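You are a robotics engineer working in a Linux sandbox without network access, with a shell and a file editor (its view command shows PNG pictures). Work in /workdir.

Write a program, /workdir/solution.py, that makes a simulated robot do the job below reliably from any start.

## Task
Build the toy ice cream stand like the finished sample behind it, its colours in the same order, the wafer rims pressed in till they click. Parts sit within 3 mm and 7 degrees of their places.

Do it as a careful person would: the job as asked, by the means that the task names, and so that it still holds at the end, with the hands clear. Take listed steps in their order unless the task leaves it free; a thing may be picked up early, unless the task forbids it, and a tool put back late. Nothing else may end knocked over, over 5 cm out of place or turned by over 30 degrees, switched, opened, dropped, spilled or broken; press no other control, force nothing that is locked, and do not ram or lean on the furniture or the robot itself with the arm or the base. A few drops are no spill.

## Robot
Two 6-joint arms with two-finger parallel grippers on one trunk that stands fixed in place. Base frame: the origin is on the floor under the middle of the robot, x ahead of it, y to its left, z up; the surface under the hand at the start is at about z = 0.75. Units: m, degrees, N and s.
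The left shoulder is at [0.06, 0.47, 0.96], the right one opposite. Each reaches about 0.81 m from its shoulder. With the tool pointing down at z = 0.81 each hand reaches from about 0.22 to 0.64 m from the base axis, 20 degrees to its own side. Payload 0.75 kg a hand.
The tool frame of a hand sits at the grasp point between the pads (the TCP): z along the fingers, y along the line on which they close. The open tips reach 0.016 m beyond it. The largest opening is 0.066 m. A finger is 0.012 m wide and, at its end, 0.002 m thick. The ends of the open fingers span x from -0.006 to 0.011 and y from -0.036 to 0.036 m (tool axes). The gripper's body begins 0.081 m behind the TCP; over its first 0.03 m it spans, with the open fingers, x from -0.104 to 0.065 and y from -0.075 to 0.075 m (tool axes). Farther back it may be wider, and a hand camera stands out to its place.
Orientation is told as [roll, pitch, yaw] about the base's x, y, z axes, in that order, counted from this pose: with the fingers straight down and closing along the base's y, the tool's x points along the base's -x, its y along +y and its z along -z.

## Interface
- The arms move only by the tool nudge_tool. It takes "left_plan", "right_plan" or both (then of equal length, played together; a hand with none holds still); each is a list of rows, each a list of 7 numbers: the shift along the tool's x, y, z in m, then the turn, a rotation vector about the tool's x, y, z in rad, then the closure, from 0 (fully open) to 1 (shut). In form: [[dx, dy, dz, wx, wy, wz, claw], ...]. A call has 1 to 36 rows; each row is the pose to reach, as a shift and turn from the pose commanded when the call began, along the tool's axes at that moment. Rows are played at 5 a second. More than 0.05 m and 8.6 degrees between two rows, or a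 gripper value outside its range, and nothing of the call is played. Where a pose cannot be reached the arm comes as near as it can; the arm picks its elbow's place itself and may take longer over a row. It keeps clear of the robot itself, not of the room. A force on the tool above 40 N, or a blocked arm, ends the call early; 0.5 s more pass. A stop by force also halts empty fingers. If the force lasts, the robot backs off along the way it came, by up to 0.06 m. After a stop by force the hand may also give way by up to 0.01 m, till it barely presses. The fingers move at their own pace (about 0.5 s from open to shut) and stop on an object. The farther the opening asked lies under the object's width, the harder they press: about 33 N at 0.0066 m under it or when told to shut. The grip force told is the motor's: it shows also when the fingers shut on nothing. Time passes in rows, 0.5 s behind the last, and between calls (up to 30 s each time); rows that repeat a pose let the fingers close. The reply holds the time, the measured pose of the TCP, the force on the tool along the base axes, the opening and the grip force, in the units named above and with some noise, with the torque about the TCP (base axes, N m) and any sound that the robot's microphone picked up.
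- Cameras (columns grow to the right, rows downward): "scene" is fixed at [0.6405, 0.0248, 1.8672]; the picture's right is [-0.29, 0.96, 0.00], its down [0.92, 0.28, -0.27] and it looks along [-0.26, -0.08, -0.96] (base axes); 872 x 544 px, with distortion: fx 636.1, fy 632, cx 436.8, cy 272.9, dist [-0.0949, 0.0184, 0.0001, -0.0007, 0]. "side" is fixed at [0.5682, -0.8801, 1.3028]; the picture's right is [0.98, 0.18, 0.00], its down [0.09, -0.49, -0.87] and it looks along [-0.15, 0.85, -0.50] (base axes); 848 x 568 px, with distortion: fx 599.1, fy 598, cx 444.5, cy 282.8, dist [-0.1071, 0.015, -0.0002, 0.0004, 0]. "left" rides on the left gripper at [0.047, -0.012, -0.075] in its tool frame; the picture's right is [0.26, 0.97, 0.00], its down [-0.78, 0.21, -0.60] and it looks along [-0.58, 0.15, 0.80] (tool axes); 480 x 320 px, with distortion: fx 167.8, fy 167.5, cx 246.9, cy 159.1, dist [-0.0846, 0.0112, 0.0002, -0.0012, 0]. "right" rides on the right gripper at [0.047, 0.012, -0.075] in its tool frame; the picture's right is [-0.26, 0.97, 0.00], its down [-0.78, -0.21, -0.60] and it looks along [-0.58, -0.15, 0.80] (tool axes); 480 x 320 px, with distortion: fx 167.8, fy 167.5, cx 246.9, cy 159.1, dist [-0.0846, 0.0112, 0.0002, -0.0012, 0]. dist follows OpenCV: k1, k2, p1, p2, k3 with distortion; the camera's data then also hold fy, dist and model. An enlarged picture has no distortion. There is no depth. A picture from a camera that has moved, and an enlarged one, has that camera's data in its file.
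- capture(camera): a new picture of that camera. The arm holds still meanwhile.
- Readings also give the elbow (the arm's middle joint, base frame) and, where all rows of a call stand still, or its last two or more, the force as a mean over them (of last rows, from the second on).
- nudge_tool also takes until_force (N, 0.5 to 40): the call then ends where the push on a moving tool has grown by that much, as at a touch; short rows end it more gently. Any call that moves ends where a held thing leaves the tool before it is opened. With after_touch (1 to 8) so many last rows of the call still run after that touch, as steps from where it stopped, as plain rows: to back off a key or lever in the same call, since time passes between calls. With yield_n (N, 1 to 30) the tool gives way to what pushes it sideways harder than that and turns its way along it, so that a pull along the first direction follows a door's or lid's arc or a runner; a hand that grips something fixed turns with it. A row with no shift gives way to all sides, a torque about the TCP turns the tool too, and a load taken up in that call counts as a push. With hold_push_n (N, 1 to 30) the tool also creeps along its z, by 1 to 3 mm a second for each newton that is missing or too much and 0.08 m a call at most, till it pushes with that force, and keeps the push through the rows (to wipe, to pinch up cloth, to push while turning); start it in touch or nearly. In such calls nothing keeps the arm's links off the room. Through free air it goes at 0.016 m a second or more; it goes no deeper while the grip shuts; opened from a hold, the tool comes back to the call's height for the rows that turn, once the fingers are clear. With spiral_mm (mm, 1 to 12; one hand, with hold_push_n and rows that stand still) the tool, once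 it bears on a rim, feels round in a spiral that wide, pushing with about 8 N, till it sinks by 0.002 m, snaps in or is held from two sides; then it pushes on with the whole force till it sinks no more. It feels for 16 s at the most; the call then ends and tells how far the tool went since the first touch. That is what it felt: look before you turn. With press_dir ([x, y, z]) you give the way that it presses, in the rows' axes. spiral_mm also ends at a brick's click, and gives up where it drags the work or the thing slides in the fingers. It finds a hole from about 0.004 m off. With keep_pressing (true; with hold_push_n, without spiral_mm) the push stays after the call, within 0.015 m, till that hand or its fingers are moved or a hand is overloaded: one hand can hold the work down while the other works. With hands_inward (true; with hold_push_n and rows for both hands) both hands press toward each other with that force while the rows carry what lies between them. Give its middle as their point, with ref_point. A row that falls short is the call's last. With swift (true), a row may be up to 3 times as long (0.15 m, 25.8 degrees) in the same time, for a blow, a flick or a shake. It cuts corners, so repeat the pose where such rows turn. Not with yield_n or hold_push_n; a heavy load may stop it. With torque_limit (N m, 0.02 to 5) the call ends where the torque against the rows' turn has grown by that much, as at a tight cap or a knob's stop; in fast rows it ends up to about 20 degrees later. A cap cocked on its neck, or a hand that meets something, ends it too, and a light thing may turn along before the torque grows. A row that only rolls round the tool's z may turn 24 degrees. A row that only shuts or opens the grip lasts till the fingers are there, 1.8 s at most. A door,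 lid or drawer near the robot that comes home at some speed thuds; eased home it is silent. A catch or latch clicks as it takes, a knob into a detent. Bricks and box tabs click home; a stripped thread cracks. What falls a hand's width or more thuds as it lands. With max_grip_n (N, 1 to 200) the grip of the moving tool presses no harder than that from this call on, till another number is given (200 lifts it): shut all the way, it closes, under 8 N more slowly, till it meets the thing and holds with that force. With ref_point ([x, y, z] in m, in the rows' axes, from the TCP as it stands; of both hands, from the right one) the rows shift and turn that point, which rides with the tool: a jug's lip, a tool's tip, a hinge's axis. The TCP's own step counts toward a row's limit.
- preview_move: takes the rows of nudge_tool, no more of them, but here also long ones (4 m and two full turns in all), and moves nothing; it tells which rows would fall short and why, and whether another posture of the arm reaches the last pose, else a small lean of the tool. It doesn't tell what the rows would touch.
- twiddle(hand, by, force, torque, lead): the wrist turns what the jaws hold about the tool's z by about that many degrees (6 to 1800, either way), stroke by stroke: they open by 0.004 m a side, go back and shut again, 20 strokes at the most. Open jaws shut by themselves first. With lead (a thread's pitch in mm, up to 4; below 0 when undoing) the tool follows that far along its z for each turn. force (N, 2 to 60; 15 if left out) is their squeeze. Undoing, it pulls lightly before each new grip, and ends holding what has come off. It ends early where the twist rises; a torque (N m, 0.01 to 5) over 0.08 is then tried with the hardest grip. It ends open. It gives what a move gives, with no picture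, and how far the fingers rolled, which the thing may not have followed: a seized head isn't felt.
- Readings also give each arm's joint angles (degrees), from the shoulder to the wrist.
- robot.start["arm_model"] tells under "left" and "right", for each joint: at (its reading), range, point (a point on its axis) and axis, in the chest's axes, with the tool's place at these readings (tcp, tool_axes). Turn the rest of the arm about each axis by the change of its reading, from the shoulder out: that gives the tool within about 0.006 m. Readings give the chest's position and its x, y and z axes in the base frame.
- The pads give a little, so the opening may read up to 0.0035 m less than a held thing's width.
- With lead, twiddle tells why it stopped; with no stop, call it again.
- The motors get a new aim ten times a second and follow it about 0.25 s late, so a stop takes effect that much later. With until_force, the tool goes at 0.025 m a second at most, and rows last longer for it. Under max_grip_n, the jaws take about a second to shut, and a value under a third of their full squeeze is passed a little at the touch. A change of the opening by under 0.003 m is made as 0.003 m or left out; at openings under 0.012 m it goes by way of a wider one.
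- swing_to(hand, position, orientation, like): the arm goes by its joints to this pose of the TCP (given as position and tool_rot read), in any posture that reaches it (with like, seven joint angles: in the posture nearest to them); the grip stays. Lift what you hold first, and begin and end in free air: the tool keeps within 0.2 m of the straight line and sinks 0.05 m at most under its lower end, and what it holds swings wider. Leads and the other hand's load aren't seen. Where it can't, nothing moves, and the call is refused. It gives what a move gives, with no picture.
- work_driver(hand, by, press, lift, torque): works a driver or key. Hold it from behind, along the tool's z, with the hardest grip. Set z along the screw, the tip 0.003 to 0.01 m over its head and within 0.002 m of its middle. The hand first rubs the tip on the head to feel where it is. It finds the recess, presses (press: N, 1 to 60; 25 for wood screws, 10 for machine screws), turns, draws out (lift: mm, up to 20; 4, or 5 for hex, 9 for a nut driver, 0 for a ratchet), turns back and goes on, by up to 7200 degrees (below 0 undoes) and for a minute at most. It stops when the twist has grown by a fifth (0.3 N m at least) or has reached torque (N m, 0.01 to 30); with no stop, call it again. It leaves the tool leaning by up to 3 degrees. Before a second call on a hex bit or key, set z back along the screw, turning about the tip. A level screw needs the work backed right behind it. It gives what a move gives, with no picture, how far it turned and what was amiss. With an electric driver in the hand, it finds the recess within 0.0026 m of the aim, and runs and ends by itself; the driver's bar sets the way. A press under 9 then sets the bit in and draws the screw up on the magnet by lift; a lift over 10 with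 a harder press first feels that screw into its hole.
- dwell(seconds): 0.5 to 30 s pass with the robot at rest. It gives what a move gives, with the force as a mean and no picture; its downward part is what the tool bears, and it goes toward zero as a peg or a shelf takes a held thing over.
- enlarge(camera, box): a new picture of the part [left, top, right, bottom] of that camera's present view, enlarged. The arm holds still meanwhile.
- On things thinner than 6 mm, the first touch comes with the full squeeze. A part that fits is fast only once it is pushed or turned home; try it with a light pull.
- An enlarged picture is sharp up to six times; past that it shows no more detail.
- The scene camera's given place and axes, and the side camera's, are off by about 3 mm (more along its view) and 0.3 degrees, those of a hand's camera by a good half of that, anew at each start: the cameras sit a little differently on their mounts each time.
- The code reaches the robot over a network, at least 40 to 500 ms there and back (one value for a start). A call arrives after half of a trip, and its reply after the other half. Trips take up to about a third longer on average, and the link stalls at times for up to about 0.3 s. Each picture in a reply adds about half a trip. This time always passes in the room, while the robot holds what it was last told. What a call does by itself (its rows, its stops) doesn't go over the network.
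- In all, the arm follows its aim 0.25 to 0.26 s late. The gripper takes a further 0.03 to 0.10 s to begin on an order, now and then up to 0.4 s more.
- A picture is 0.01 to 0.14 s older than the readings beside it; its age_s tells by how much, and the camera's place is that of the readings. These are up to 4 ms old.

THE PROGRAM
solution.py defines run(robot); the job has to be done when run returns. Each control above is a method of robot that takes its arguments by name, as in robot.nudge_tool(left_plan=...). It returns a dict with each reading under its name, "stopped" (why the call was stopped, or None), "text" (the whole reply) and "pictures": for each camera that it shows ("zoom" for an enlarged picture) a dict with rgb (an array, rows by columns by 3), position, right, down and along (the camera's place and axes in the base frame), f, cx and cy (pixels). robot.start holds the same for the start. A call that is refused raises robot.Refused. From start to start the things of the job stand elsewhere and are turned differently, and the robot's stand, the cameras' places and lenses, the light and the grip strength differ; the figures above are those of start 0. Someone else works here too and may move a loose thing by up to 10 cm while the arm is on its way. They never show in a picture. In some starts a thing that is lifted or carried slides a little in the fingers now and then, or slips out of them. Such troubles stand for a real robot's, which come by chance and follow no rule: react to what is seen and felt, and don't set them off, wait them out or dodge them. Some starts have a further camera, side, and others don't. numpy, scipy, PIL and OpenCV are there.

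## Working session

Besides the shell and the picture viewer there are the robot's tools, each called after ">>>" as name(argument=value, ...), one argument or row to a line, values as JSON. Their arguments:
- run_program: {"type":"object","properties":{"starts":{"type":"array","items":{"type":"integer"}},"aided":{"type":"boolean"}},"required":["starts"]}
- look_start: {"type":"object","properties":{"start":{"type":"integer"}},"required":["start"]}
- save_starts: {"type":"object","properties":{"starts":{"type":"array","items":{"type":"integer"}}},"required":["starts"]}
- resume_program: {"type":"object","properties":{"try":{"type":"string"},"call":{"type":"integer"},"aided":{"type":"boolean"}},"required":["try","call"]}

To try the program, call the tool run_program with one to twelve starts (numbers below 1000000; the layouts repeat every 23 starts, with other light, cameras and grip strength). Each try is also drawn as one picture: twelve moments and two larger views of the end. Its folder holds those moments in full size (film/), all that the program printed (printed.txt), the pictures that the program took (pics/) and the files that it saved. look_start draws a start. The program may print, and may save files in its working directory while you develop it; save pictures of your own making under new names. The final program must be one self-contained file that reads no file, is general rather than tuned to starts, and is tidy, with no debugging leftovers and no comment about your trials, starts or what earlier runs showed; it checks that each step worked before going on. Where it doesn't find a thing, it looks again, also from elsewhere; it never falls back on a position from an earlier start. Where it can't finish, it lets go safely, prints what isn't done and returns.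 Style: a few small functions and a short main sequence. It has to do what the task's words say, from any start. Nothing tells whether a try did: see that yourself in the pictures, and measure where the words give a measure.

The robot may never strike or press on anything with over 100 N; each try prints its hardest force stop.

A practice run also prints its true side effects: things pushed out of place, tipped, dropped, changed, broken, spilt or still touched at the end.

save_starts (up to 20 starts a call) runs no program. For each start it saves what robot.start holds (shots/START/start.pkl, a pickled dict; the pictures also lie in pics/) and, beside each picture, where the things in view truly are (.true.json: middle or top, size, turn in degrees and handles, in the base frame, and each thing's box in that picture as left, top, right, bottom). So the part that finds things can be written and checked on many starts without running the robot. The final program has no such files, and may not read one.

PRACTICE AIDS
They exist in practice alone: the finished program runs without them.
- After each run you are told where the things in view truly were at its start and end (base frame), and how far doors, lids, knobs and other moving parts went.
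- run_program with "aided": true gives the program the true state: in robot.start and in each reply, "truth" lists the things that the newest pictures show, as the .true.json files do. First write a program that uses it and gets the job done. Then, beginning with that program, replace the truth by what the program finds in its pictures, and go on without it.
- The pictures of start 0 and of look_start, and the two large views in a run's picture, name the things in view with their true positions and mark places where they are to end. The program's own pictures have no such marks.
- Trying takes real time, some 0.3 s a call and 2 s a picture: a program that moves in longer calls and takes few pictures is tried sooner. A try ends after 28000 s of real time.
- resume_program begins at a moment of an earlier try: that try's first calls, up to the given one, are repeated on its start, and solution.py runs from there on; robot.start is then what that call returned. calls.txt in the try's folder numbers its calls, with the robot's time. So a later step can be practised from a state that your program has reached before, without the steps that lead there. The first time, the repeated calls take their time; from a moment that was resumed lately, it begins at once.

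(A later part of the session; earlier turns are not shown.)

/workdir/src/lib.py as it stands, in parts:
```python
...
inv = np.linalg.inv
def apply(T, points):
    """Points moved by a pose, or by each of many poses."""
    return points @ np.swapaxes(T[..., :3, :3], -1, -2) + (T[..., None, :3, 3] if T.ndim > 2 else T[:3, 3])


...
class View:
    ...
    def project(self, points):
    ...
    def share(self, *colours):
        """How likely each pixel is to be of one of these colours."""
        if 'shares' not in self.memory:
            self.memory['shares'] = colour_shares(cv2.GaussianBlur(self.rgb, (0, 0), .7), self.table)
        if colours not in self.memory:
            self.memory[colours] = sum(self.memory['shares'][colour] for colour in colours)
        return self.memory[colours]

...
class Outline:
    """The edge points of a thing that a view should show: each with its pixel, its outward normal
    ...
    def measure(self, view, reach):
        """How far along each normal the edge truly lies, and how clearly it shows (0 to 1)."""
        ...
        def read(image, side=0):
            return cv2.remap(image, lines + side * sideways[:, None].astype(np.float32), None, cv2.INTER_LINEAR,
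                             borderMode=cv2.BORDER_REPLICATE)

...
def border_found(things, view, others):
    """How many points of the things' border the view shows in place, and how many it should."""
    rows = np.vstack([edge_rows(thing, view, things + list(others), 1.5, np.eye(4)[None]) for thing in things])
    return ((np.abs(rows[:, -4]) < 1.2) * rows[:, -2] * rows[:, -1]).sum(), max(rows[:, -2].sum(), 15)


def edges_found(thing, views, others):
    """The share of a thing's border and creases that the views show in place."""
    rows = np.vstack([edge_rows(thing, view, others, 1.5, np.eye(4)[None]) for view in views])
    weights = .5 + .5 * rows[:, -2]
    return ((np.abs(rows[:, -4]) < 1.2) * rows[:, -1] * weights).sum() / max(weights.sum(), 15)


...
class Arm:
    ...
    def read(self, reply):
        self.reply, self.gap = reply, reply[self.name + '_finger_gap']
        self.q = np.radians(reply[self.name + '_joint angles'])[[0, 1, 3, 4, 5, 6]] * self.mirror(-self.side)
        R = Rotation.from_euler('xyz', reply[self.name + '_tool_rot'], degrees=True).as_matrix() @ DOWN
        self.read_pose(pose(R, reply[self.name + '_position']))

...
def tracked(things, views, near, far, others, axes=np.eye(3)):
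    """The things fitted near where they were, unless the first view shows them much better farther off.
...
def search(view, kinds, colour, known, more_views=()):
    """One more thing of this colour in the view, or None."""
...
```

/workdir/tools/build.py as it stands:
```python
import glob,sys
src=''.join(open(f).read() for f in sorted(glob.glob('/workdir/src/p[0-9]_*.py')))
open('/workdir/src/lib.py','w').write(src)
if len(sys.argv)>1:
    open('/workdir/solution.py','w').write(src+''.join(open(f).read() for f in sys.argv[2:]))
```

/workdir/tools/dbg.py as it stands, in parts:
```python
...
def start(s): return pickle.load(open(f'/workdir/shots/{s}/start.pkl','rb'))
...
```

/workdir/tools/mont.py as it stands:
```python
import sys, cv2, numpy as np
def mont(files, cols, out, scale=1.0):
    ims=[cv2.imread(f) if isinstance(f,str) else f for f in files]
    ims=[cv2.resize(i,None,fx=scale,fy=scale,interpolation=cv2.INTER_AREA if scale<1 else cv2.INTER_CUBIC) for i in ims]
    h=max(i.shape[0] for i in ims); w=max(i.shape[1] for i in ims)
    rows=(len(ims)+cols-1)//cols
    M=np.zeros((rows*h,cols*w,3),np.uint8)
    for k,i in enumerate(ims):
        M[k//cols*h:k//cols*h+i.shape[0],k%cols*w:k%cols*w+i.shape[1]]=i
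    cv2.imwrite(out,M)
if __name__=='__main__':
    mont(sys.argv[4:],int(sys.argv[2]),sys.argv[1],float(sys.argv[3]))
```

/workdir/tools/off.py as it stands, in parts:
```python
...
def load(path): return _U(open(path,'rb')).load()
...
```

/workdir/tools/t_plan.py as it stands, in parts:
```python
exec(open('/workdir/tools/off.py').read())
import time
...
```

```bash
cd /workdir && grep -n -B9 -A3 "Trying again: the \(cone\|pillar\|fingers\)" runs/039_start66/log.txt runs/039_start63/log.txt | grep -v " at \[" | cut -d/ -f3- | cut -c1-210
```

```text
log.txt-26-   #99 refit pillar [-0.  -0.4 -0.8][ 0.6 -0.  -0.4] share 1.00   ERR[-0.8 -0.  -0.6] 0.4 -0.3
log.txt-27-   #99 refit base [-0.4 -0.5 -0. ][-0.   0.   0.1] share 0.72   ERR[-1.1 -0.8 -0.3] 0.0 0.4
log.txt-28-   sits_at True [ 0.3 -0.8 -0.3][  -0.4   -0.1 -120.7]
log.txt-29-      above pillar True 0.96
log.txt-30-   #101 survey new: [] missing []
log.txt-31-      TRUE base [0.587, 0.081, 0.758] -114.0 pi(108,1,44;0,0)
log.txt-32-#101 t=172 cpu=44 PICK pillar red [251.  -50.8 790. ] tilt 0 left usual [ 0 48  0  0  9 20] w 23.8 tool 20 q [ -63.1   42.    78.2  -21.3   49.6 -117.4]
log.txt-33-   #105 refit pillar [-0.   0.2 -0. ][-0.   0.   0.6] share 1.00   ERR[-0.1  0.7 -0. ] 0.0 -0.2
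log.txt-34-   #107 refit pillar [0. 0. 0.][ 0. -0. -0.] share 0.23  BAD ERR[-0.1  0.7 -0. ] 0.0 -0.2
log.txt:35:Trying again: the pillar is not where it was
log.txt-36-      above pillar False 0.00
log.txt-37-   #113 survey new: [('pillar', [251.0, -50.0, 790.0], 0)] missing []
log.txt-38-      TRUE base [0.587, 0.081, 0.758] -114.0 pi(108,1,44;0,0)
log.txt-39-#113 t=190 cpu=46 PICK pillar red [251.4 -50.5 790. ] tilt 0 left usual [ 0 48  0  0  9 20] w 23.8 tool 20 q [ -63.1   41.9   78.6  -21.2   49.2 -118.2]
log.txt-40-   #118 refit pillar [ 0. -0.  0.][ 0. -0.  0.] share 0.31  BAD ERR[0.2 0.8 0. ] 0.0 -0.0
log.txt:41:Trying again: the pillar is not where it was
log.txt-42-      above pillar False 0.00
log.txt-43-   #170 survey new: [('deck', [394.0, 35.0, 755.0], 0), ('scoop', [700.0, -227.0, 776.0], 0), ('scoop', [415.0, -250.0, 776.0], 0), ('scoop', [710.0, -325.0, 776.0], 0), ('pillar', [251.0, -50.0, 790
log.txt-44-      TRUE base [0.587, 0.081, 0.758] -114.0 pi(108,1,44;0,0)
--
log.txt-127-      swung edges 0.74 vs 0.53 ERR[-0.5  3.2  0. ] 0.3 16.6 !!
log.txt-128-   #292 in_hand gap 47.6/54.0 [-1.6 -0.2 -0.5][-1.5  3.1  1.7] share 0.55  ERR[-0.5  3.2  0. ] 0.3 16.6 !!
log.txt-129-   #292 refit deck [ 0. -0.  0.][ 0.  0. -0.] share 0.29  BAD ERR[-3.5  2.5 -0.1] -3.0 0.2 !!
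log.txt-130-   sits_at True [3.1 0.1 6.5][ 2.8 -1.8  0.5]
log.txt-131-   #298 refit cone [-2.4 -6.2 -8.2][-1.1  1.2 -0.8] share 0.87 FAR  ERR[ 0.8 -4.3 -2.2] 1.8 -0.2 !!
log.txt-132-   #298 refit deck [ 0.8 -0.1 -0. ][ 0.   0.  -0.1] share 0.83   ERR[-0.6  1.4 -0.1] 0.0 0.0
log.txt-133-   sits_at False [ 4.   3.4 -1.7][  0.3  -2.2 119.8]
log.txt:134:Trying again: the cone does not sit in its place
log.txt-135-      shows deck 0.62
log.txt-136-      above cone False 0.00
log.txt-137-      above cone False 0.00
--
log.txt-184-      swung edges 0.69 vs 0.63 ERR[-0.7 -1.5 -0.4] -0.7 1.2
log.txt-185-   #366 in_hand gap 51.0/54.0 [ 0.  -0.2 -0.2][ 0.1 -0.  -0.2] share 0.68  ERR[-0.3 -1.3 -0.5] -0.5 0.3
log.txt-186-   #366 refit deck [-1.3  1.1 -0. ][-0.   0.   0.8] share 0.42   ERR[ 1.4  1.1 -0.3] -2.0 0.8
log.txt-187-   sits_at True [-0.4 -2.4  0. ][-0.4  0.3 -0.4]
log.txt-188-   #372 refit cone [ 3.1 -4.  -1.3][ 0.8 -0.2 -0.1] share 0.89 FAR  ERR[-0.4 -4.9 -1.8] 0.4 0.2 !!
log.txt-189-   #372 refit deck [ 1.2 -1.2 -0. ][ 0.  0. -1.] share 0.61   ERR[-0.4  0.9 -0.3] 0.0 -0.2
log.txt-190-   sits_at False [ 4.4  2.9 -1.2][  0.3  -0.4 120.4]
log.txt:191:Trying again: the cone does not sit in its place
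log.txt-192-   #374 survey new: [] missing []
log.txt-193-      TRUE base [0.585, 0.081, 0.758] -113.0 de(0,0,73;0,0) pi(-108,-0,44;0,0) pi(108,0,44;0,0) co(68,1,61;0,0) co(-69,0,61;0,0) co(0,0,61;0,0)
log.txt-194-#374 t=601 cpu=91 PICK cone brown [609.8 138.  809. ] tilt 0 left usual [  0  69   0   0  10 -30] w 47.5 tool 30 q [-26.7  49.5  56.9 -17.6  48.6  34.5]
--
log.txt-111-   #210 refit base [-0.9  0.4 -0. ][-0.   0.   0.3] share 0.44   ERR[-0.1  0.3 -0.1] 0.0 -0.4
log.txt-112-   sits_at True [-0.4 -0.4  0.6][ -0.2  -0.4 179.6]
log.txt-113-      above deck True 0.98
log.txt-114-   #212 survey new: [] missing []
log.txt-115-      TRUE base [0.509, -0.023, 0.758] -92.0 de(-0,0,73;-1,0) pi(-108,1,44;-1,0) pi(107,-0,44;-1,0)
log.txt-116-#212 t=315 cpu=59 PICK cone brown [428.6  59.3 761.3] tilt 72 left usual [ 0 25 30  0  5 70] w 25.7 tool 2 q [-49.7  54.6  58.7   2.3  63.8  50.6]
log.txt-117-   #218 refit cone [ 0.2 -0.1  1. ][ 0.  -0.2 -0.1] share 0.98   ERR[0.1 0.5 0.6] -0.3 -
log.txt-118-   #220 refit cone [-0.1  0.  -0.3][ 0.6  0.2 -0.1] share 0.76   ERR[0.2 0.4 0.7] -0.9 -
log.txt-119-   #223 shut 0.0
log.txt:120:Trying again: the fingers did not get the cone
log.txt-121-      above cone False 0.00
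log.txt-122-      above cone False 0.00
log.txt-123-      above cone False 0.00
```

```bash
cd /workdir && cat tools/dm.py; ls runs/038_start61/d0260* runs/039_start66/d0298* runs/039_start66/d0372* runs/039_start66/d0107* runs/039_start66/d0118* runs/039_start63/d0220*; grep -n -A7 "#223 shut 0.0" runs/039_start63/log.txt | cut -c1-200;  grep -n -A9 "#195 shut 0.0" runs/038_start61/log.txt | cut -c1-200; python - <<'E'
import cv2,numpy as np
fs=['runs/038_start61/d0260_refit_cone.jpg','runs/039_start66/d0298_refit_cone.jpg','runs/039_start66/d0372_refit_cone.jpg','runs/039_start66/d0118_refit_pillar.jpg']
im=[cv2.resize(cv2.imread(f),(900,600)) for f in fs]
cv2.imwrite('v/a.png',np.vstack([np.hstack(im[:2]),np.hstack(im[2:])]))
E
```

```text
import sys,glob,cv2; sys.path[:0]=['/workdir/tools']
from mont import mont
# dm.py RUNDIR cols scale pattern...
d=glob.glob('/workdir/runs/'+sys.argv[1]+'*')[0]
fs=[f for p in sys.argv[4:] for f in sorted(glob.glob(d+'/**/d'+p+'*.jpg',recursive=True))]
print([f.split('/')[-1][1:-4] for f in fs]); mont(fs,int(sys.argv[2]),'/workdir/v/a.png',float(sys.argv[3]))
runs/038_start61/d0260_refit_cone.jpg
runs/038_start61/d0260_refit_deck.jpg
runs/039_start63/d0220_refit_cone.jpg
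runs/039_start66/d0107_refit_pillar.jpg
runs/039_start66/d0118_refit_pillar.jpg
runs/039_start66/d0298_refit_cone.jpg
runs/039_start66/d0298_refit_deck.jpg
runs/039_start66/d0372_refit_cone.jpg
runs/039_start66/d0372_refit_deck.jpg
119:   #223 shut 0.0
120-Trying again: the fingers did not get the cone
121-      above cone False 0.00
122-      above cone False 0.00
123-      above cone False 0.00
124-   #233 survey new: [('cone', [443.0, 99.0, 763.0], 72)] missing []
125-      TRUE base [0.509, -0.023, 0.758] -92.0 de(-0,0,73;-1,0) pi(-108,1,44;-1,0) pi(107,-0,44;-1,0)
126-#233 t=347 cpu=77 PICK cone brown [443.3  98.9 763.1] tilt 72 left IMPROV [ 0.  69.  12.5 -2.1 10.  56.4] w 51.7 tool 22 q [-37.7  37.5  93.5 -17.8  30.8  99.6]
98:   #195 shut 0.0
99-Trying again: the fingers did not get the cone
100-      above cone False 0.00
101-      above cone False 0.00
102-      above cone False 0.03
103-   sits_at False [18.7 55.  36.3][  92.7    7.5 -124.2]
104-   #205 survey new: [('cone', [508.0, 326.0, 760.0], 72)] missing []
105-      TRUE base [0.506, 0.061, 0.758] -90.0 de(-1,1,73;0,0) pi(-108,0,44;0,0) pi(108,1,44;0,0)
106-#205 t=410 cpu=112 PICK cone brown [508.  325.8 760.1] tilt 72 left IMPROV [ 0.  68.  -0.2 -6.3  3.1 53.2] w 47.3 tool 29 q [ -3.9  28.7 113.8 -55.9  23.9 157.8]
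107-   #209 refit cone [-0.3 -0.4  1.9][-0.1  0.2  0. ] share 0.98   ERR[-0.5  0.5  0.1] -0.3 -
```

View /workdir/v/a.png

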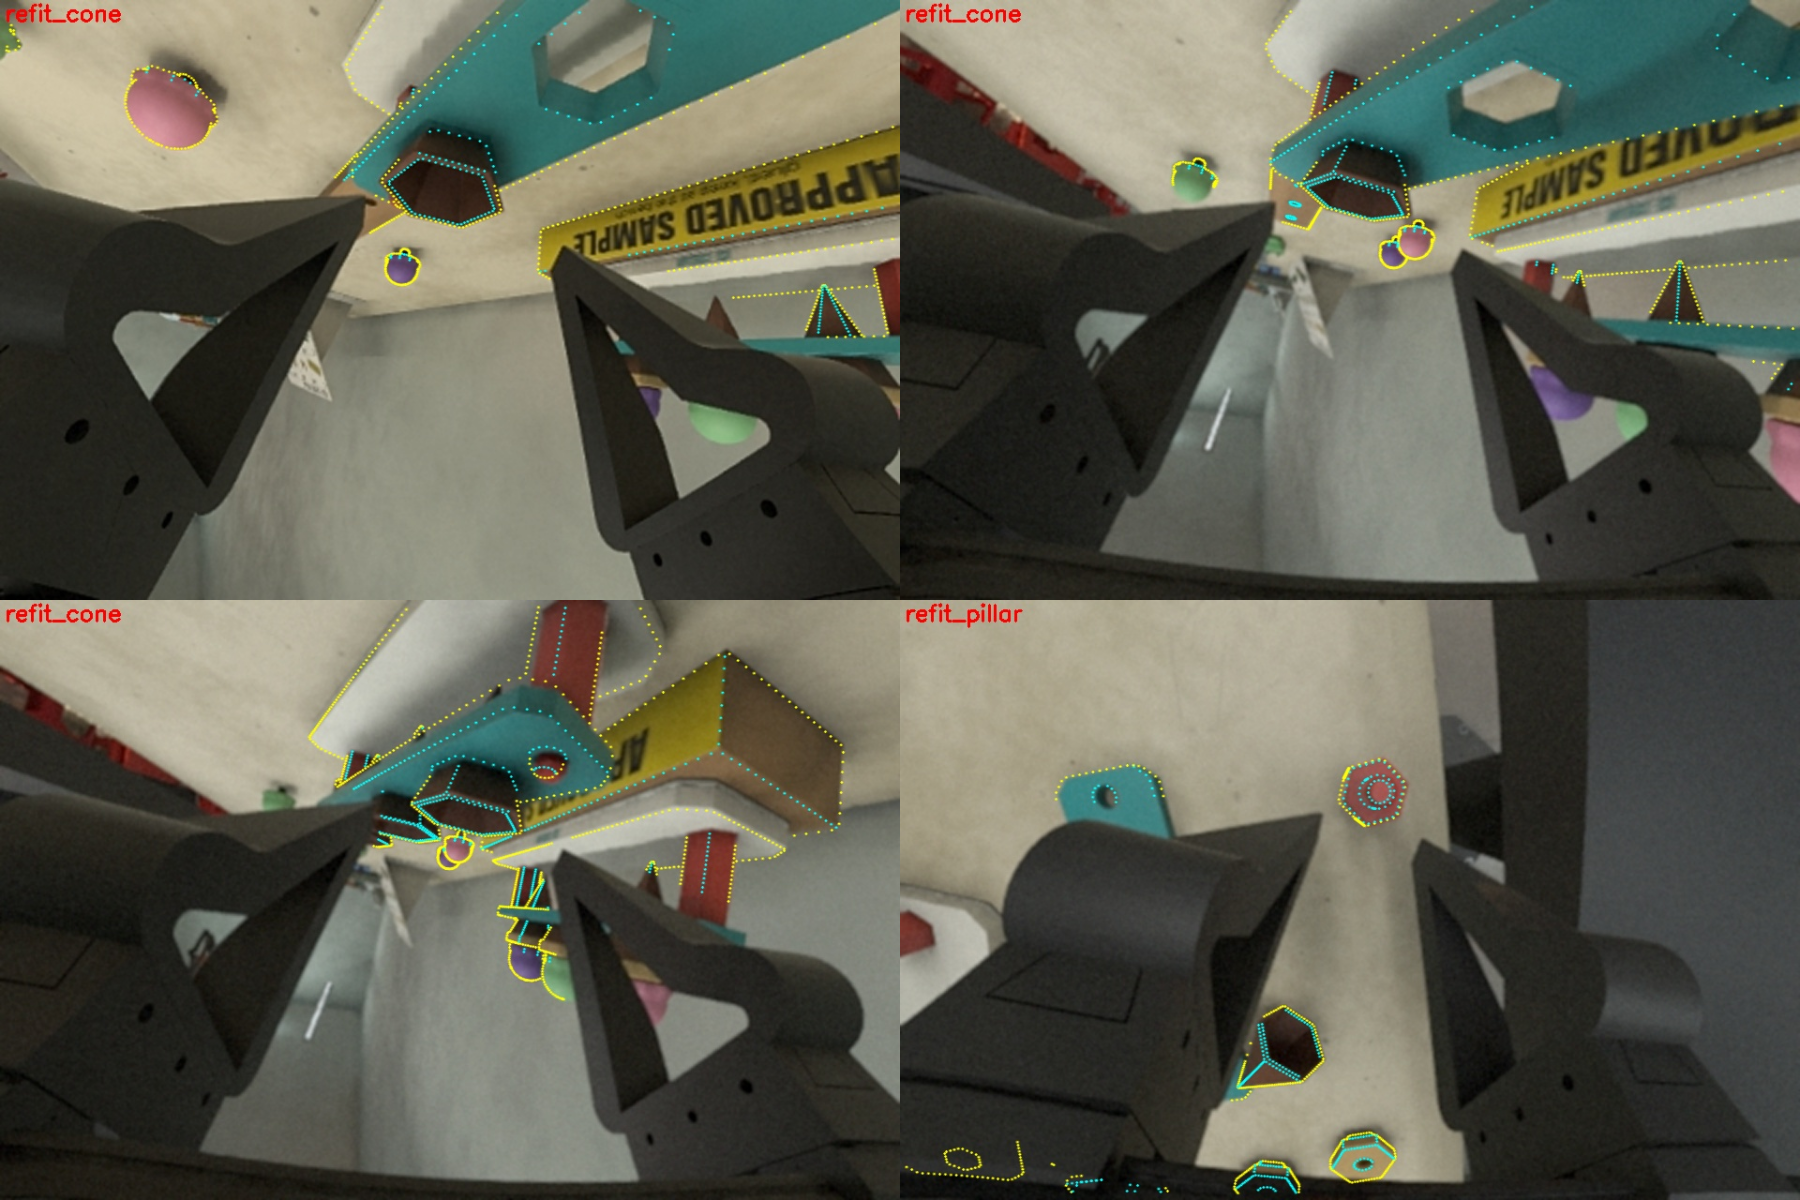

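```bash
cd /workdir && cat tools/off.py; python - <<'E'
import glob,re
for f in sorted(glob.glob('runs/03[2-9]_*/log.txt')):
    L=open(f).read().split('\n')
    for i,l in enumerate(L):
        m=re.search(r'PICK cone brown \[(.*?)\] tilt (\d+) (\w+) (\w+) \[(.*?)\] w ([\d.]+) tool (\d+)',l)
        if m:
            fig=[float(x) for x in m[5].split()]
            if fig[1]<62:
                res=[]
                for k in L[i+1:i+60]:
                    if 'PICK' in k: break
                    if ' shut ' in k: res.append(k.split()[-1])
                    if 'in_hand gap' in k: res.append(k.split()[3].split('/')[0])
                    if 'Trying' in k: res.append(k[14:50])
                print(f[5:16],m[2],fig[1:],m[6],'tool',m[7],res)
E
```

```text
"""offline helpers: exec lib+hooks, load states and pictures of a run"""
import sys,glob,json,os,re
import numpy as np,cv2
os.system('python /workdir/tools/build.py')
exec(open('/workdir/src/lib.py').read()); 
_src=open('/workdir/dev/hooks.py').read()
import pickle
np.set_printoptions(precision=1,suppress=True,linewidth=200)
class _S: pass
SPY=_S()
class _U(pickle.Unpickler):
    def persistent_load(s,p): return SPY if p[0]=='spy' else globals()[p[1]] if p[0]=='cls' else SHAPES[p[1]]
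def _vs(s,d): s.__dict__.update(d); s.rgb=s.rgb.astype(np.float32)
View.__setstate__=_vs
def load(path): return _U(open(path,'rb')).load()
def pics(run):
    calls=[int(l.split()[0]) for l in open(run+'/calls.txt') if l.split()[-1] in('capture','enlarge')]
    fs=sorted(glob.glob(run+'/pics/*.png'),key=lambda f:int(os.path.basename(f).split('_')[0]))[4:]
    fs=[f for f in fs if not os.path.basename(f).startswith('000')]
    return dict(zip(calls,fs))
def picture(f):
    d=json.load(open(f[:-3]+'json')); d['rgb']=cv2.imread(f)[...,::-1]; return d
034_start10 71 [44.4, -14.5, -18.2, 2.0, -107.8] 37.3 tool 42 ['28.8', '28.8', 'the cone does not sit in the fingers']
034_start3/ 72 [25.4, -23.2, 0.0, 4.1, -75.0] 26.4 tool 8 ['22.9', '22.9', '22.7', '22.6']
034_start3/ 72 [45.0, 30.0, 0.0, 7.0, 80.0] 41.6 tool 8 ['39.4', '39.4', '39.4', '39.4']
035_start14 86 [45.0, 30.0, 0.0, 7.0, -90.0] 41.6 tool 4 ['38.4', '38.4', '38.1', '38.1']
035_start14 72 [25.0, 30.0, 0.0, 5.0, -60.0] 27.5 tool 12 ['24.9', '24.9', '24.9', '24.9']
035_start14 72 [25.0, 30.0, 0.0, 5.0, 80.0] 25.7 tool 8 ['22.8', '22.8', '22.8', '22.8']
035_start15 68 [33.9, 23.6, 1.6, 4.3, 73.3] 32.5 tool 19 ['21.1', '21.1', '21.1', '20.7']
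035_start16 72 [16.0, -24.9, -2.3, 2.6, -74.4] 18.5 tool 5 ['16.8', '16.6', '16.6', '16.4']
036_start10 71 [53.6, -9.2, -6.4, 2.4, -110.8] 39.0 tool 46 ['34.6', '34.2', '34.2', '34.2']
036_start17 72 [25.0, 30.0, 0.0, 5.0, -70.0] 25.7 tool 2 ['23.2', '23.2', '23.2', '23.2']
036_start18 72 [25.0, 30.0, 0.0, 5.0, 80.0] 25.7 tool 8 ['24.0', '24.0', '24.0', '23.6']
038_start58 71 [25.0, 30.0, 0.0, 5.0, 80.0] 25.7 tool 9 ['22.8', '22.8', '22.8', '22.8']
038_start60 86 [45.0, 30.0, 0.0, 7.0, 90.0] 41.6 tool 4 ['37.7', '37.7', '37.7', '37.7']
038_start60 72 [25.0, 30.0, 0.0, 5.0, -60.0] 27.5 tool 12 ['the left hand is held up']
038_start60 72 [25.0, 30.0, 0.0, 5.0, -60.0] 27.5 tool 12 ['25.3', '25.1', '25.1', '24.8']
038_start60 72 [25.0, 30.0, 0.0, 5.0, -70.0] 25.7 tool 2 ['25.1', '24.8', '24.6', '24.2']
038_start61 68 [33.6, 25.1, 1.4, 4.0, 76.2] 32.6 tool 19 ['0.0', 'the fingers did not get the cone']
039_start62 72 [16.0, -23.3, 4.6, 2.4, 74.9] 18.8 tool 6 ['16.9', '16.9', '16.9', '16.8']
039_start63 72 [25.0, 30.0, 0.0, 5.0, 70.0] 25.7 tool 2 ['0.0', 'the fingers did not get the cone']
039_start64 72 [25.0, 30.0, 0.0, 5.0, 80.0] 25.7 tool 8 ['23.6', '23.6', '23.6', '23.6']
```

```bash
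cd /workdir && ls dev; sed -n 219,225p runs/039_start63/calls.txt; cat > dev/x9.py <<'E'
def experiment(robot):
    rows=[[0,0,0,0,0,0,1.0]]*2
    print('A gap',robot.start['left_finger_gap'])
    r=robot.nudge_tool(left_plan=rows,max_grip_n=5); print('A',r['left_finger_gap'],r['left_grip_force'],r['clock'])
    r=robot.nudge_tool(left_plan=rows,max_grip_n=200); print('A',r['left_finger_gap'],r['left_grip_force'],r['clock'])
    r=robot.nudge_tool(left_plan=[[0,0,-.01,0,0,0,1],[0,0,-.02,0,0,0,1],[0,0,-.03,0,0,0,1]]); print('A',r['left_finger_gap'],r['left_grip_force'],r['clock'])
    r=robot.dwell(seconds=5); print('A',r['left_finger_gap'],r['left_grip_force'],r['clock'])
E
python tools/build.py x dev/hooks.py dev/x9.py
```

```text
collect.py
hooks.py
jit.py
x1.py
x2.py
x3.py
x4.py
x5.py
219 332.8 s nudge_tool
220 332.9 s capture
221 334.7 s nudge_tool
222 335.5 s nudge_tool
223 336.7 s nudge_tool
224 337.9 s nudge_tool
225 339.8 s nudge_tool
```

>>> resume_program(
  try="039_start63",
  call=222,
  aided=true,
)

```text
start 63: the program ran to its end; ended at 345 s after 4 calls; force stops 0; side effects: ice cone is still touched; picture: runs/040_start63/film.png
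truly, at the start (base frame, m): stand base middle [0.51, -0.023, 0.758], turned -92.0 degrees; cone deck middle [0.383, -0.024, 0.755], turned -92.0 degrees; stand pillar middle [0.306, 0.067, 0.79], turned -24.0 degrees; stand pillar middle [0.37, -0.262, 0.79], turned -77.0 degrees; wafer cone middle [0.433, 0.06, 0.762], turned -161.0 degrees; ice cream scoop middle [0.667, -0.45, 0.776], turned 30.0 degrees; wafer cone middle [0.34, 0.267, 0.762], turned 168.0 degrees; ice cream scoop middle [0.636, -0.253, 0.776], turned -166.0 degrees; wafer cone middle [0.334, -0.078, 0.768], turned -137.0 degrees; ice cream scoop middle [0.618, -0.356, 0.776], turned -145.0 degrees; wafer rim middle [0.446, 0.344, 0.758], turned -94.0 degrees; wafer rim middle [0.442, 0.258, 0.758], turned -100.0 degrees; wafer rim middle [0.337, 0.171, 0.758], turned -90.0 degrees; wooden cone stand middle [0.537, 0.25, 0.783], turned -90.0 degrees; peg board middle [0.537, -0.35, 0.759], turned -90.0 degrees
truly, at the end (base frame, m): stand base middle [0.509, -0.023, 0.758], turned -92.0 degrees; cone deck middle [0.509, -0.023, 0.823], turned -93.0 degrees; stand pillar middle [0.514, 0.085, 0.794], turned -33.0 degrees; stand pillar middle [0.505, -0.13, 0.794], turned 147.0 degrees; wafer cone middle [0.432, 0.063, 0.779], turned -158.0 degrees; ice cream scoop middle [0.667, -0.45, 0.776], turned 30.0 degrees; wafer cone middle [0.34, 0.267, 0.762], turned 168.0 degrees; ice cream scoop middle [0.636, -0.253, 0.776], turned -166.0 degrees; wafer cone middle [0.37, -0.448, 0.762], turned -163.0 degrees; ice cream scoop middle [0.618, -0.356, 0.776], turned -145.0 degrees; wafer rim middle [0.446, 0.344, 0.758], turned -94.0 degrees; wafer rim middle [0.442, 0.258, 0.758], turned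 -100.0 degrees; wafer rim middle [0.337, 0.171, 0.758], turned -90.0 degrees; wooden cone stand middle [0.537, 0.25, 0.783], turned -90.0 degrees; crocodile tail middle [0.324, -0.7, 0.77], turned -94.0 degrees; approved sample middle [0.752, -0.05, 0.846], turned -90.0 degrees
A gap 0.0357
A 0.0248 6.5 337.3
A 0.0234 29.5 338.2
A 0.0234 29.7 339.4
A 0.0234 29.5 345.0
END calls 4 clock 345.0 cpu 0
```

```bash
cd /workdir && sed -i 's/r=robot.nudge_tool(left_plan=rows,max_grip_n=5)/r=robot.nudge_tool(left_plan=rows)/' dev/x9.py && python tools/build.py x dev/hooks.py dev/x9.py; sed -n 192,196p runs/038_start61/calls.txt
```

```text
192 394.6 s capture
193 396.8 s nudge_tool
194 397.8 s nudge_tool
195 399.4 s nudge_tool
196 400.9 s nudge_tool
```

>>> resume_program(
  try="039_start63",
  call=222,
  aided=true,
)

```text
start 63: the program ran to its end; ended at 345 s after 4 calls; force stops 0; side effects: none; picture: runs/041_start63/film.png
truly, at the start (base frame, m): stand base middle [0.51, -0.023, 0.758], turned -92.0 degrees; cone deck middle [0.383, -0.024, 0.755], turned -92.0 degrees; stand pillar middle [0.306, 0.067, 0.79], turned -24.0 degrees; stand pillar middle [0.37, -0.262, 0.79], turned -77.0 degrees; wafer cone middle [0.433, 0.06, 0.762], turned -161.0 degrees; ice cream scoop middle [0.667, -0.45, 0.776], turned 30.0 degrees; wafer cone middle [0.34, 0.267, 0.762], turned 168.0 degrees; ice cream scoop middle [0.636, -0.253, 0.776], turned -166.0 degrees; wafer cone middle [0.334, -0.078, 0.768], turned -137.0 degrees; ice cream scoop middle [0.618, -0.356, 0.776], turned -145.0 degrees; wafer rim middle [0.446, 0.344, 0.758], turned -94.0 degrees; wafer rim middle [0.442, 0.258, 0.758], turned -100.0 degrees; wafer rim middle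 [0.337, 0.171, 0.758], turned -90.0 degrees; wooden cone stand middle [0.537, 0.25, 0.783], turned -90.0 degrees; peg board middle [0.537, -0.35, 0.759], turned -90.0 degrees
truly, at the end (base frame, m): stand base middle [0.509, -0.023, 0.758], turned -92.0 degrees; cone deck middle [0.509, -0.023, 0.823], turned -93.0 degrees; stand pillar middle [0.514, 0.085, 0.794], turned -33.0 degrees; stand pillar middle [0.505, -0.13, 0.794], turned 147.0 degrees; wafer cone middle [0.447, 0.1, 0.762], turned 159.0 degrees; ice cream scoop middle [0.667, -0.45, 0.776], turned 30.0 degrees; wafer cone middle [0.34, 0.267, 0.762], turned 168.0 degrees; ice cream scoop middle [0.636, -0.253, 0.776], turned -166.0 degrees; wafer cone middle [0.37, -0.448, 0.762], turned -163.0 degrees; ice cream scoop middle [0.618, -0.356, 0.776], turned -145.0 degrees; wafer rim middle [0.446, 0.344, 0.758], turned -94.0 degrees; wafer rim middle [0.442, 0.258, 0.758], turned -100.0 degrees; wafer rim middle [0.337, 0.171, 0.758], turned -90.0 degrees; wooden cone stand middle [0.537, 0.25, 0.783], turned -90.0 degrees; crocodile tail middle [0.324, -0.7, 0.77], turned -94.0 degrees; approved sample middle [0.752, -0.05, 0.846], turned -90.0 degrees
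A gap 0.0357
A 0.0 26.1 336.9
A 0.0 25.4 337.8
A 0.0 25.7 339.2
A 0.0 25.2 344.8
END calls 4 clock 344.8 cpu 0
```

```bash
cd /workdir && sed -i '0,/r=robot.nudge_tool(left_plan=rows)/s//r=robot.nudge_tool(left_plan=rows,max_grip_n=5)/' dev/x9.py && python tools/build.py x dev/hooks.py dev/x9.py; cat dev/x9.py
```

```text
def experiment(robot):
    rows=[[0,0,0,0,0,0,1.0]]*2
    print('A gap',robot.start['left_finger_gap'])
    r=robot.nudge_tool(left_plan=rows,max_grip_n=5); print('A',r['left_finger_gap'],r['left_grip_force'],r['clock'])
    r=robot.nudge_tool(left_plan=rows,max_grip_n=200); print('A',r['left_finger_gap'],r['left_grip_force'],r['clock'])
    r=robot.nudge_tool(left_plan=[[0,0,-.01,0,0,0,1],[0,0,-.02,0,0,0,1],[0,0,-.03,0,0,0,1]]); print('A',r['left_finger_gap'],r['left_grip_force'],r['clock'])
    r=robot.dwell(seconds=5); print('A',r['left_finger_gap'],r['left_grip_force'],r['clock'])
```

>>> resume_program(
  try="038_start61",
  call=194,
  aided=true,
)

```text
start 61: the program ran to its end; ended at 408 s after 4 calls; force stops 0; side effects: none; picture: runs/042_start61/film.png
truly, at the start (base frame, m): stand base middle [0.508, 0.063, 0.758], turned -90.0 degrees; cone deck middle [0.329, 0.038, 0.755], turned -109.0 degrees; stand pillar middle [0.615, -0.027, 0.79], turned -36.0 degrees; stand pillar middle [0.469, -0.314, 0.79], turned 56.0 degrees; wafer cone middle [0.511, 0.537, 0.759], turned 171.0 degrees; ice cream scoop middle [0.385, -0.163, 0.776], turned -152.0 degrees; wafer cone middle [0.308, 0.334, 0.762], turned 175.0 degrees; ice cream scoop middle [0.285, -0.177, 0.776], turned -74.0 degrees; wafer cone middle [0.5, 0.291, 0.764], turned 115.0 degrees; ice cream scoop middle [0.646, -0.292, 0.776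], turned 82.0 degrees; wafer rim middle [0.375, 0.438, 0.758], turned -30.0 degrees; wafer rim middle [0.462, 0.343, 0.758], turned -95.0 degrees; wafer rim middle [0.446, 0.26, 0.758], turned -81.0 degrees; peg board middle [0.537, -0.25, 0.759], turned -90.0 degrees; wooden cone stand middle [0.57, 0.323, 0.783], turned -101.0 degrees
truly, at the end (base frame, m): stand base middle [0.506, 0.061, 0.758], turned -90.0 degrees; cone deck middle [0.507, 0.062, 0.823], turned 90.0 degrees; stand pillar middle [0.506, 0.169, 0.794], turned 30.0 degrees; stand pillar middle [0.507, -0.047, 0.794], turned -90.0 degrees; wafer cone middle [0.511, 0.537, 0.759], turned 171.0 degrees; ice cream scoop middle [0.385, -0.163, 0.776], turned -152.0 degrees; wafer cone middle [0.308, 0.334, 0.762], turned 175.0 degrees; ice cream scoop middle [0.285, -0.177, 0.776], turned -74.0 degrees; wafer cone middle [0.508, 0.317, 0.762], turned 148.0 degrees; ice cream scoop middle [0.646, -0.292, 0.776], turned 82.0 degrees; wafer rim middle [0.375, 0.438, 0.758], turned -30.0 degrees; wafer rim middle [0.461, 0.343, 0.758], turned -92.0 degrees; wafer rim middle [0.446, 0.26, 0.758], turned -81.0 degrees; wooden cone stand middle [0.57, 0.323, 0.783], turned -101.0 degrees; crocodile tail middle [0.324, -0.6, 0.77], turned -94.0 degrees; approved sample middle [0.752, 0.05, 0.846], turned -90.0 degrees
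A gap 0.0421
A 0.0308 6.2 399.8
A 0.0 24.3 401.0
A 0.0 24.5 402.4
A 0.0 25.1 408.2
END calls 4 clock 408.2 cpu 0
```

```bash
cd /workdir && cat > dev/x9.py <<'E'
def experiment(robot):
    rows=[[0,0,0,0,0,0,1.0]]*2
    r=robot.nudge_tool(left_plan=rows,max_grip_n=7); print('A',r['left_finger_gap'],r['left_grip_force'],r['clock'])
    r=robot.nudge_tool(left_plan=[[0,0,-.01,0,0,0,1],[0,0,-.02,0,0,0,1],[0,0,-.03,0,0,0,1]]); print('A',r['left_finger_gap'],r['left_grip_force'],r['clock'])
    r=robot.dwell(seconds=25); print('A',r['left_finger_gap'],r['left_grip_force'],r['clock'])
    out=[]
    for n in (10,13,16,20,24,30):
        robot.nudge_tool(left_plan=rows,max_grip_n=n); r=robot.dwell(seconds=5); out.append((n,r['left_finger_gap'],r['left_grip_force']))
    print('A',out[:3]); print('A',out[3:])
E
python tools/build.py x dev/hooks.py dev/x9.py
```

```text
(no output)
```

>>> resume_program(
  try="038_start61",
  call=194,
  aided=true,
)

```text
start 61: the program ran to its end; ended at 469 s after 15 calls; force stops 0; side effects: ice cone is still touched; picture: runs/043_start61/film.png
truly, at the start (base frame, m): stand base middle [0.508, 0.063, 0.758], turned -90.0 degrees; cone deck middle [0.329, 0.038, 0.755], turned -109.0 degrees; stand pillar middle [0.615, -0.027, 0.79], turned -36.0 degrees; stand pillar middle [0.469, -0.314, 0.79], turned 56.0 degrees; wafer cone middle [0.511, 0.537, 0.759], turned 171.0 degrees; ice cream scoop middle [0.385, -0.163, 0.776], turned -152.0 degrees; wafer cone middle [0.308, 0.334, 0.762], turned 175.0 degrees; ice cream scoop middle [0.285, -0.177, 0.776], turned -74.0 degrees; wafer cone middle [0.5, 0.291, 0.764], turned 115.0 degrees; ice cream scoop middle [0.646, -0.292, 0.776], turned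 82.0 degrees; wafer rim middle [0.375, 0.438, 0.758], turned -30.0 degrees; wafer rim middle [0.462, 0.343, 0.758], turned -95.0 degrees; wafer rim middle [0.446, 0.26, 0.758], turned -81.0 degrees; peg board middle [0.537, -0.25, 0.759], turned -90.0 degrees; wooden cone stand middle [0.57, 0.323, 0.783], turned -101.0 degrees
truly, at the end (base frame, m): stand base middle [0.506, 0.061, 0.758], turned -90.0 degrees; cone deck middle [0.507, 0.062, 0.823], turned 90.0 degrees; stand pillar middle [0.506, 0.169, 0.794], turned 30.0 degrees; stand pillar middle [0.507, -0.047, 0.794], turned -90.0 degrees; wafer cone middle [0.511, 0.537, 0.759], turned 171.0 degrees; ice cream scoop middle [0.385, -0.163, 0.776], turned -152.0 degrees; wafer cone middle [0.308, 0.334, 0.762], turned 175.0 degrees; ice cream scoop middle [0.285, -0.177, 0.776], turned -74.0 degrees; wafer cone middle [0.493, 0.293, 0.789], turned 116.0 degrees; ice cream scoop middle [0.646, -0.292, 0.776], turned 82.0 degrees; wafer rim middle [0.375, 0.438, 0.758], turned -30.0 degrees; wafer rim middle [0.461, 0.343, 0.758], turned -95.0 degrees; wafer rim middle [0.446, 0.26, 0.758], turned -81.0 degrees; wooden cone stand middle [0.57, 0.323, 0.783], turned -101.0 degrees; crocodile tail middle [0.324, -0.6, 0.77], turned -94.0 degrees; approved sample middle [0.752, 0.05, 0.846], turned -90.0 degrees
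A 0.0308 6.2 399.8
A 0.0308 5.4 401.2
A 0.0308 5.6 427.1
A [(10, 0.0304, 9.2), (13, 0.0304, 13.0), (16, 0.03, 15.8)]
A [(20, 0.03, 19.1), (24, 0.0296, 18.7), (30, 0.0293, 31.0)]
END calls 15 clock 469.3 cpu 0
```

```bash
cd /workdir && cat > /tmp/a.py <<'E'
exec(open('/workdir/tools/off.py').read())
ims=[]
for c in ('0107','0118'):
    things,views,near,far,others,axes,true,what=load(f'runs/039_start66/case{c}_pillar.pkl')
    v=views[0]; found,share,fo=tracked(things,views,near,far,others,axes); t=found[0]
    l=Outline(t,v,others); off,clear=l.measure(v,1.5)
    print(share,len(l.points),l.border.sum(),[ '%.2f'%border_found([t],w,others)[0] for w in views], edges_found(t,[v],others))
    print(np.c_[apply(inv(t.T),l.points)[:,2]*1000,off,clear*10][l.border].T)
    p=v.project(t.middle).astype(int); k=10
    crop=v.rgb[p[1]-30:p[1]+30,p[0]-30:p[0]+30,::-1]; im=cv2.resize(np.clip(crop*1.3,0,255).astype(np.uint8),None,fx=k,fy=k,interpolation=cv2.INTER_NEAREST)
    for q,b in zip((l.pixels-p+30.5)*k,l.border): cv2.circle(im,tuple(q.astype(int).tolist()),3,(0,255,255) if b else (255,255,0),-1)
    own=v.share(*l.colours)[p[1]-30:p[1]+30,p[0]-30:p[0]+30]
    ims.append(np.hstack([im,cv2.cvtColor(cv2.resize((own*255).astype(np.uint8),None,fx=k,fy=k,interpolation=cv2.INTER_NEAREST),cv2.COLOR_GRAY2BGR)]))
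cv2.imwrite('v/a.png',cv2.resize(np.vstack(ims),None,fx=.7,fy=.7))
E
python /tmp/a.py
```

```text
0.225 152 80 ['18.00', '80.00', '71.00'] 0.3232758620689655
[[ 0.   0.   0.   0.  -0.  63.2 63.2 63.2 63.2 63.2 63.2 63.2 63.2 63.2 63.2 63.2 63.2 63.2 63.2 63.2 63.2 63.2 63.2 63.2 63.2 63.2 63.2 63.2 63.2 63.2  1.3  3.8  6.3  8.8 11.4 13.9 16.4 19.  21.5
  24.  26.5 29.1 31.6 34.1 36.7 39.2 41.7 44.2 46.8 49.3 51.8 54.4 56.9 59.4 61.9  1.3  3.8  6.3  8.8 11.4 13.9 16.4 19.  21.5 24.  26.5 29.1 31.6 34.1 36.7 39.2 41.7 44.2 46.8 49.3 51.8 54.4 56.9
  59.4 61.9]
 [-1.2 -1.3 -1.2 -1.3 -1.2 -0.7 -0.7 -0.7 -1.  -1.   0.5  0.8  0.8  0.9  1.   1.8  1.8  1.8  1.7  1.6  1.2  1.1  1.1  1.3  1.3 -0.2 -0.2 -0.5 -0.4 -0.6 -1.3 -1.3 -1.3 -1.3 -1.3 -1.3 -1.4 -1.4 -1.4
  -1.4 -1.4 -1.4 -1.4 -1.4 -1.4 -1.4 -1.4 -1.4 -1.4 -1.4 -1.4 -1.4 -1.4 -1.5 -1.5 -1.3 -1.3 -1.3 -1.3 -1.3 -1.3 -1.3 -1.4 -1.4 -1.4 -1.4 -1.4 -1.4 -1.4 -1.4 -1.4 -1.4 -1.4 -1.4 -1.4 -1.4 -1.5 -1.5
  -1.6 -1.6]
 [ 8.9  8.1  7.3  7.2  6.2  9.1  9.3  9.1  9.3  7.7  8.5  8.8  8.8  8.2  7.3  8.3  8.3  8.4  8.8  8.9  9.3  9.1  8.9  8.5  8.9  8.8  8.8  8.7  9.2  8.7  7.6  7.8  7.9  8.   8.1  8.3  8.3  8.3  8.3
   8.3  8.3  8.4  8.4  8.4  8.3  8.3  8.3  8.3  8.3  8.3  8.5  8.8  8.9  8.2  8.4  8.7  8.6  8.7  8.7  8.7  8.7  8.7  8.7  8.7  8.7  8.7  8.7  8.7  8.7  8.8  8.8  8.8  8.8  8.9  8.9  8.9  9.   8.
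   8.1  8.1]]
0.3125 152 80 ['25.00', '76.00'] 0.35344827586206895
[[ 0.   0.   0.  -0.  -0.   0.   0.   0.   0.  -0.  63.2 63.2 63.2 63.2 63.2 63.2 63.2 63.2 63.2 63.2 63.2 63.2 63.2 63.2 63.2 63.2 63.2 63.2 63.2 63.2  1.3  3.8  6.3  8.8 11.4 13.9 16.4 19.  21.5
  24.  26.5 29.1 31.6 34.1 36.7 39.2 41.7 44.2 46.8 49.3 51.8 54.4 56.9 59.4 61.9  1.3  3.8  6.3  8.8 11.4 13.9 16.4 19.  21.5 24.  26.5 29.1 31.6 34.1 36.7 39.2 41.7 44.2 46.8 49.3 51.8 54.4 56.9
  59.4 61.9]
 [-1.8 -1.3 -1.3 -1.3 -1.4 -1.8  2.  -1.8 -1.8 -1.8  0.4  0.9  0.8  0.7  0.7  1.6  1.5  1.4  1.6  1.5  1.2  1.4  1.3  1.3  1.  -0.1 -0.2 -0.2 -0.3 -0.7 -1.5 -1.5 -1.5 -1.4 -1.4 -1.3 -1.3 -1.3 -1.3
  -1.3 -1.2 -1.2 -1.1 -1.1 -1.1 -1.  -0.9 -1.  -1.  -0.9 -0.9 -0.9 -0.8 -0.8 -0.9 -1.8 -1.8 -1.8 -1.8 -1.8 -1.8 -1.8 -1.8 -1.8 -2.  -1.9 -1.9 -1.8 -1.8 -1.7 -1.7 -1.6 -1.6 -1.6 -1.6 -1.6 -1.5 -1.6
  -1.6 -1.7]
 [ 7.   8.1  7.6  7.4  6.6  0.   0.5  0.   0.   0.   6.1  5.7  5.8  7.9  8.   8.9  9.2  7.9  9.1  9.1  8.8  8.6  8.5  8.7  8.3  9.   9.   9.3  9.4  8.9  5.4  6.9  6.8  6.8  6.9  7.2  7.3  7.4  7.2
   7.1  7.2  7.4  7.9  7.5  7.3  7.1  8.3  8.2  8.1  7.9  7.8  7.9  7.7  7.3  7.4  0.   0.   0.   0.   0.   0.   0.   0.   0.   7.9  7.7  7.6  7.4  7.4  7.5  7.5  7.8  8.2  8.2  7.9  7.7  7.7  7.7
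   8.1  8.6]]
```

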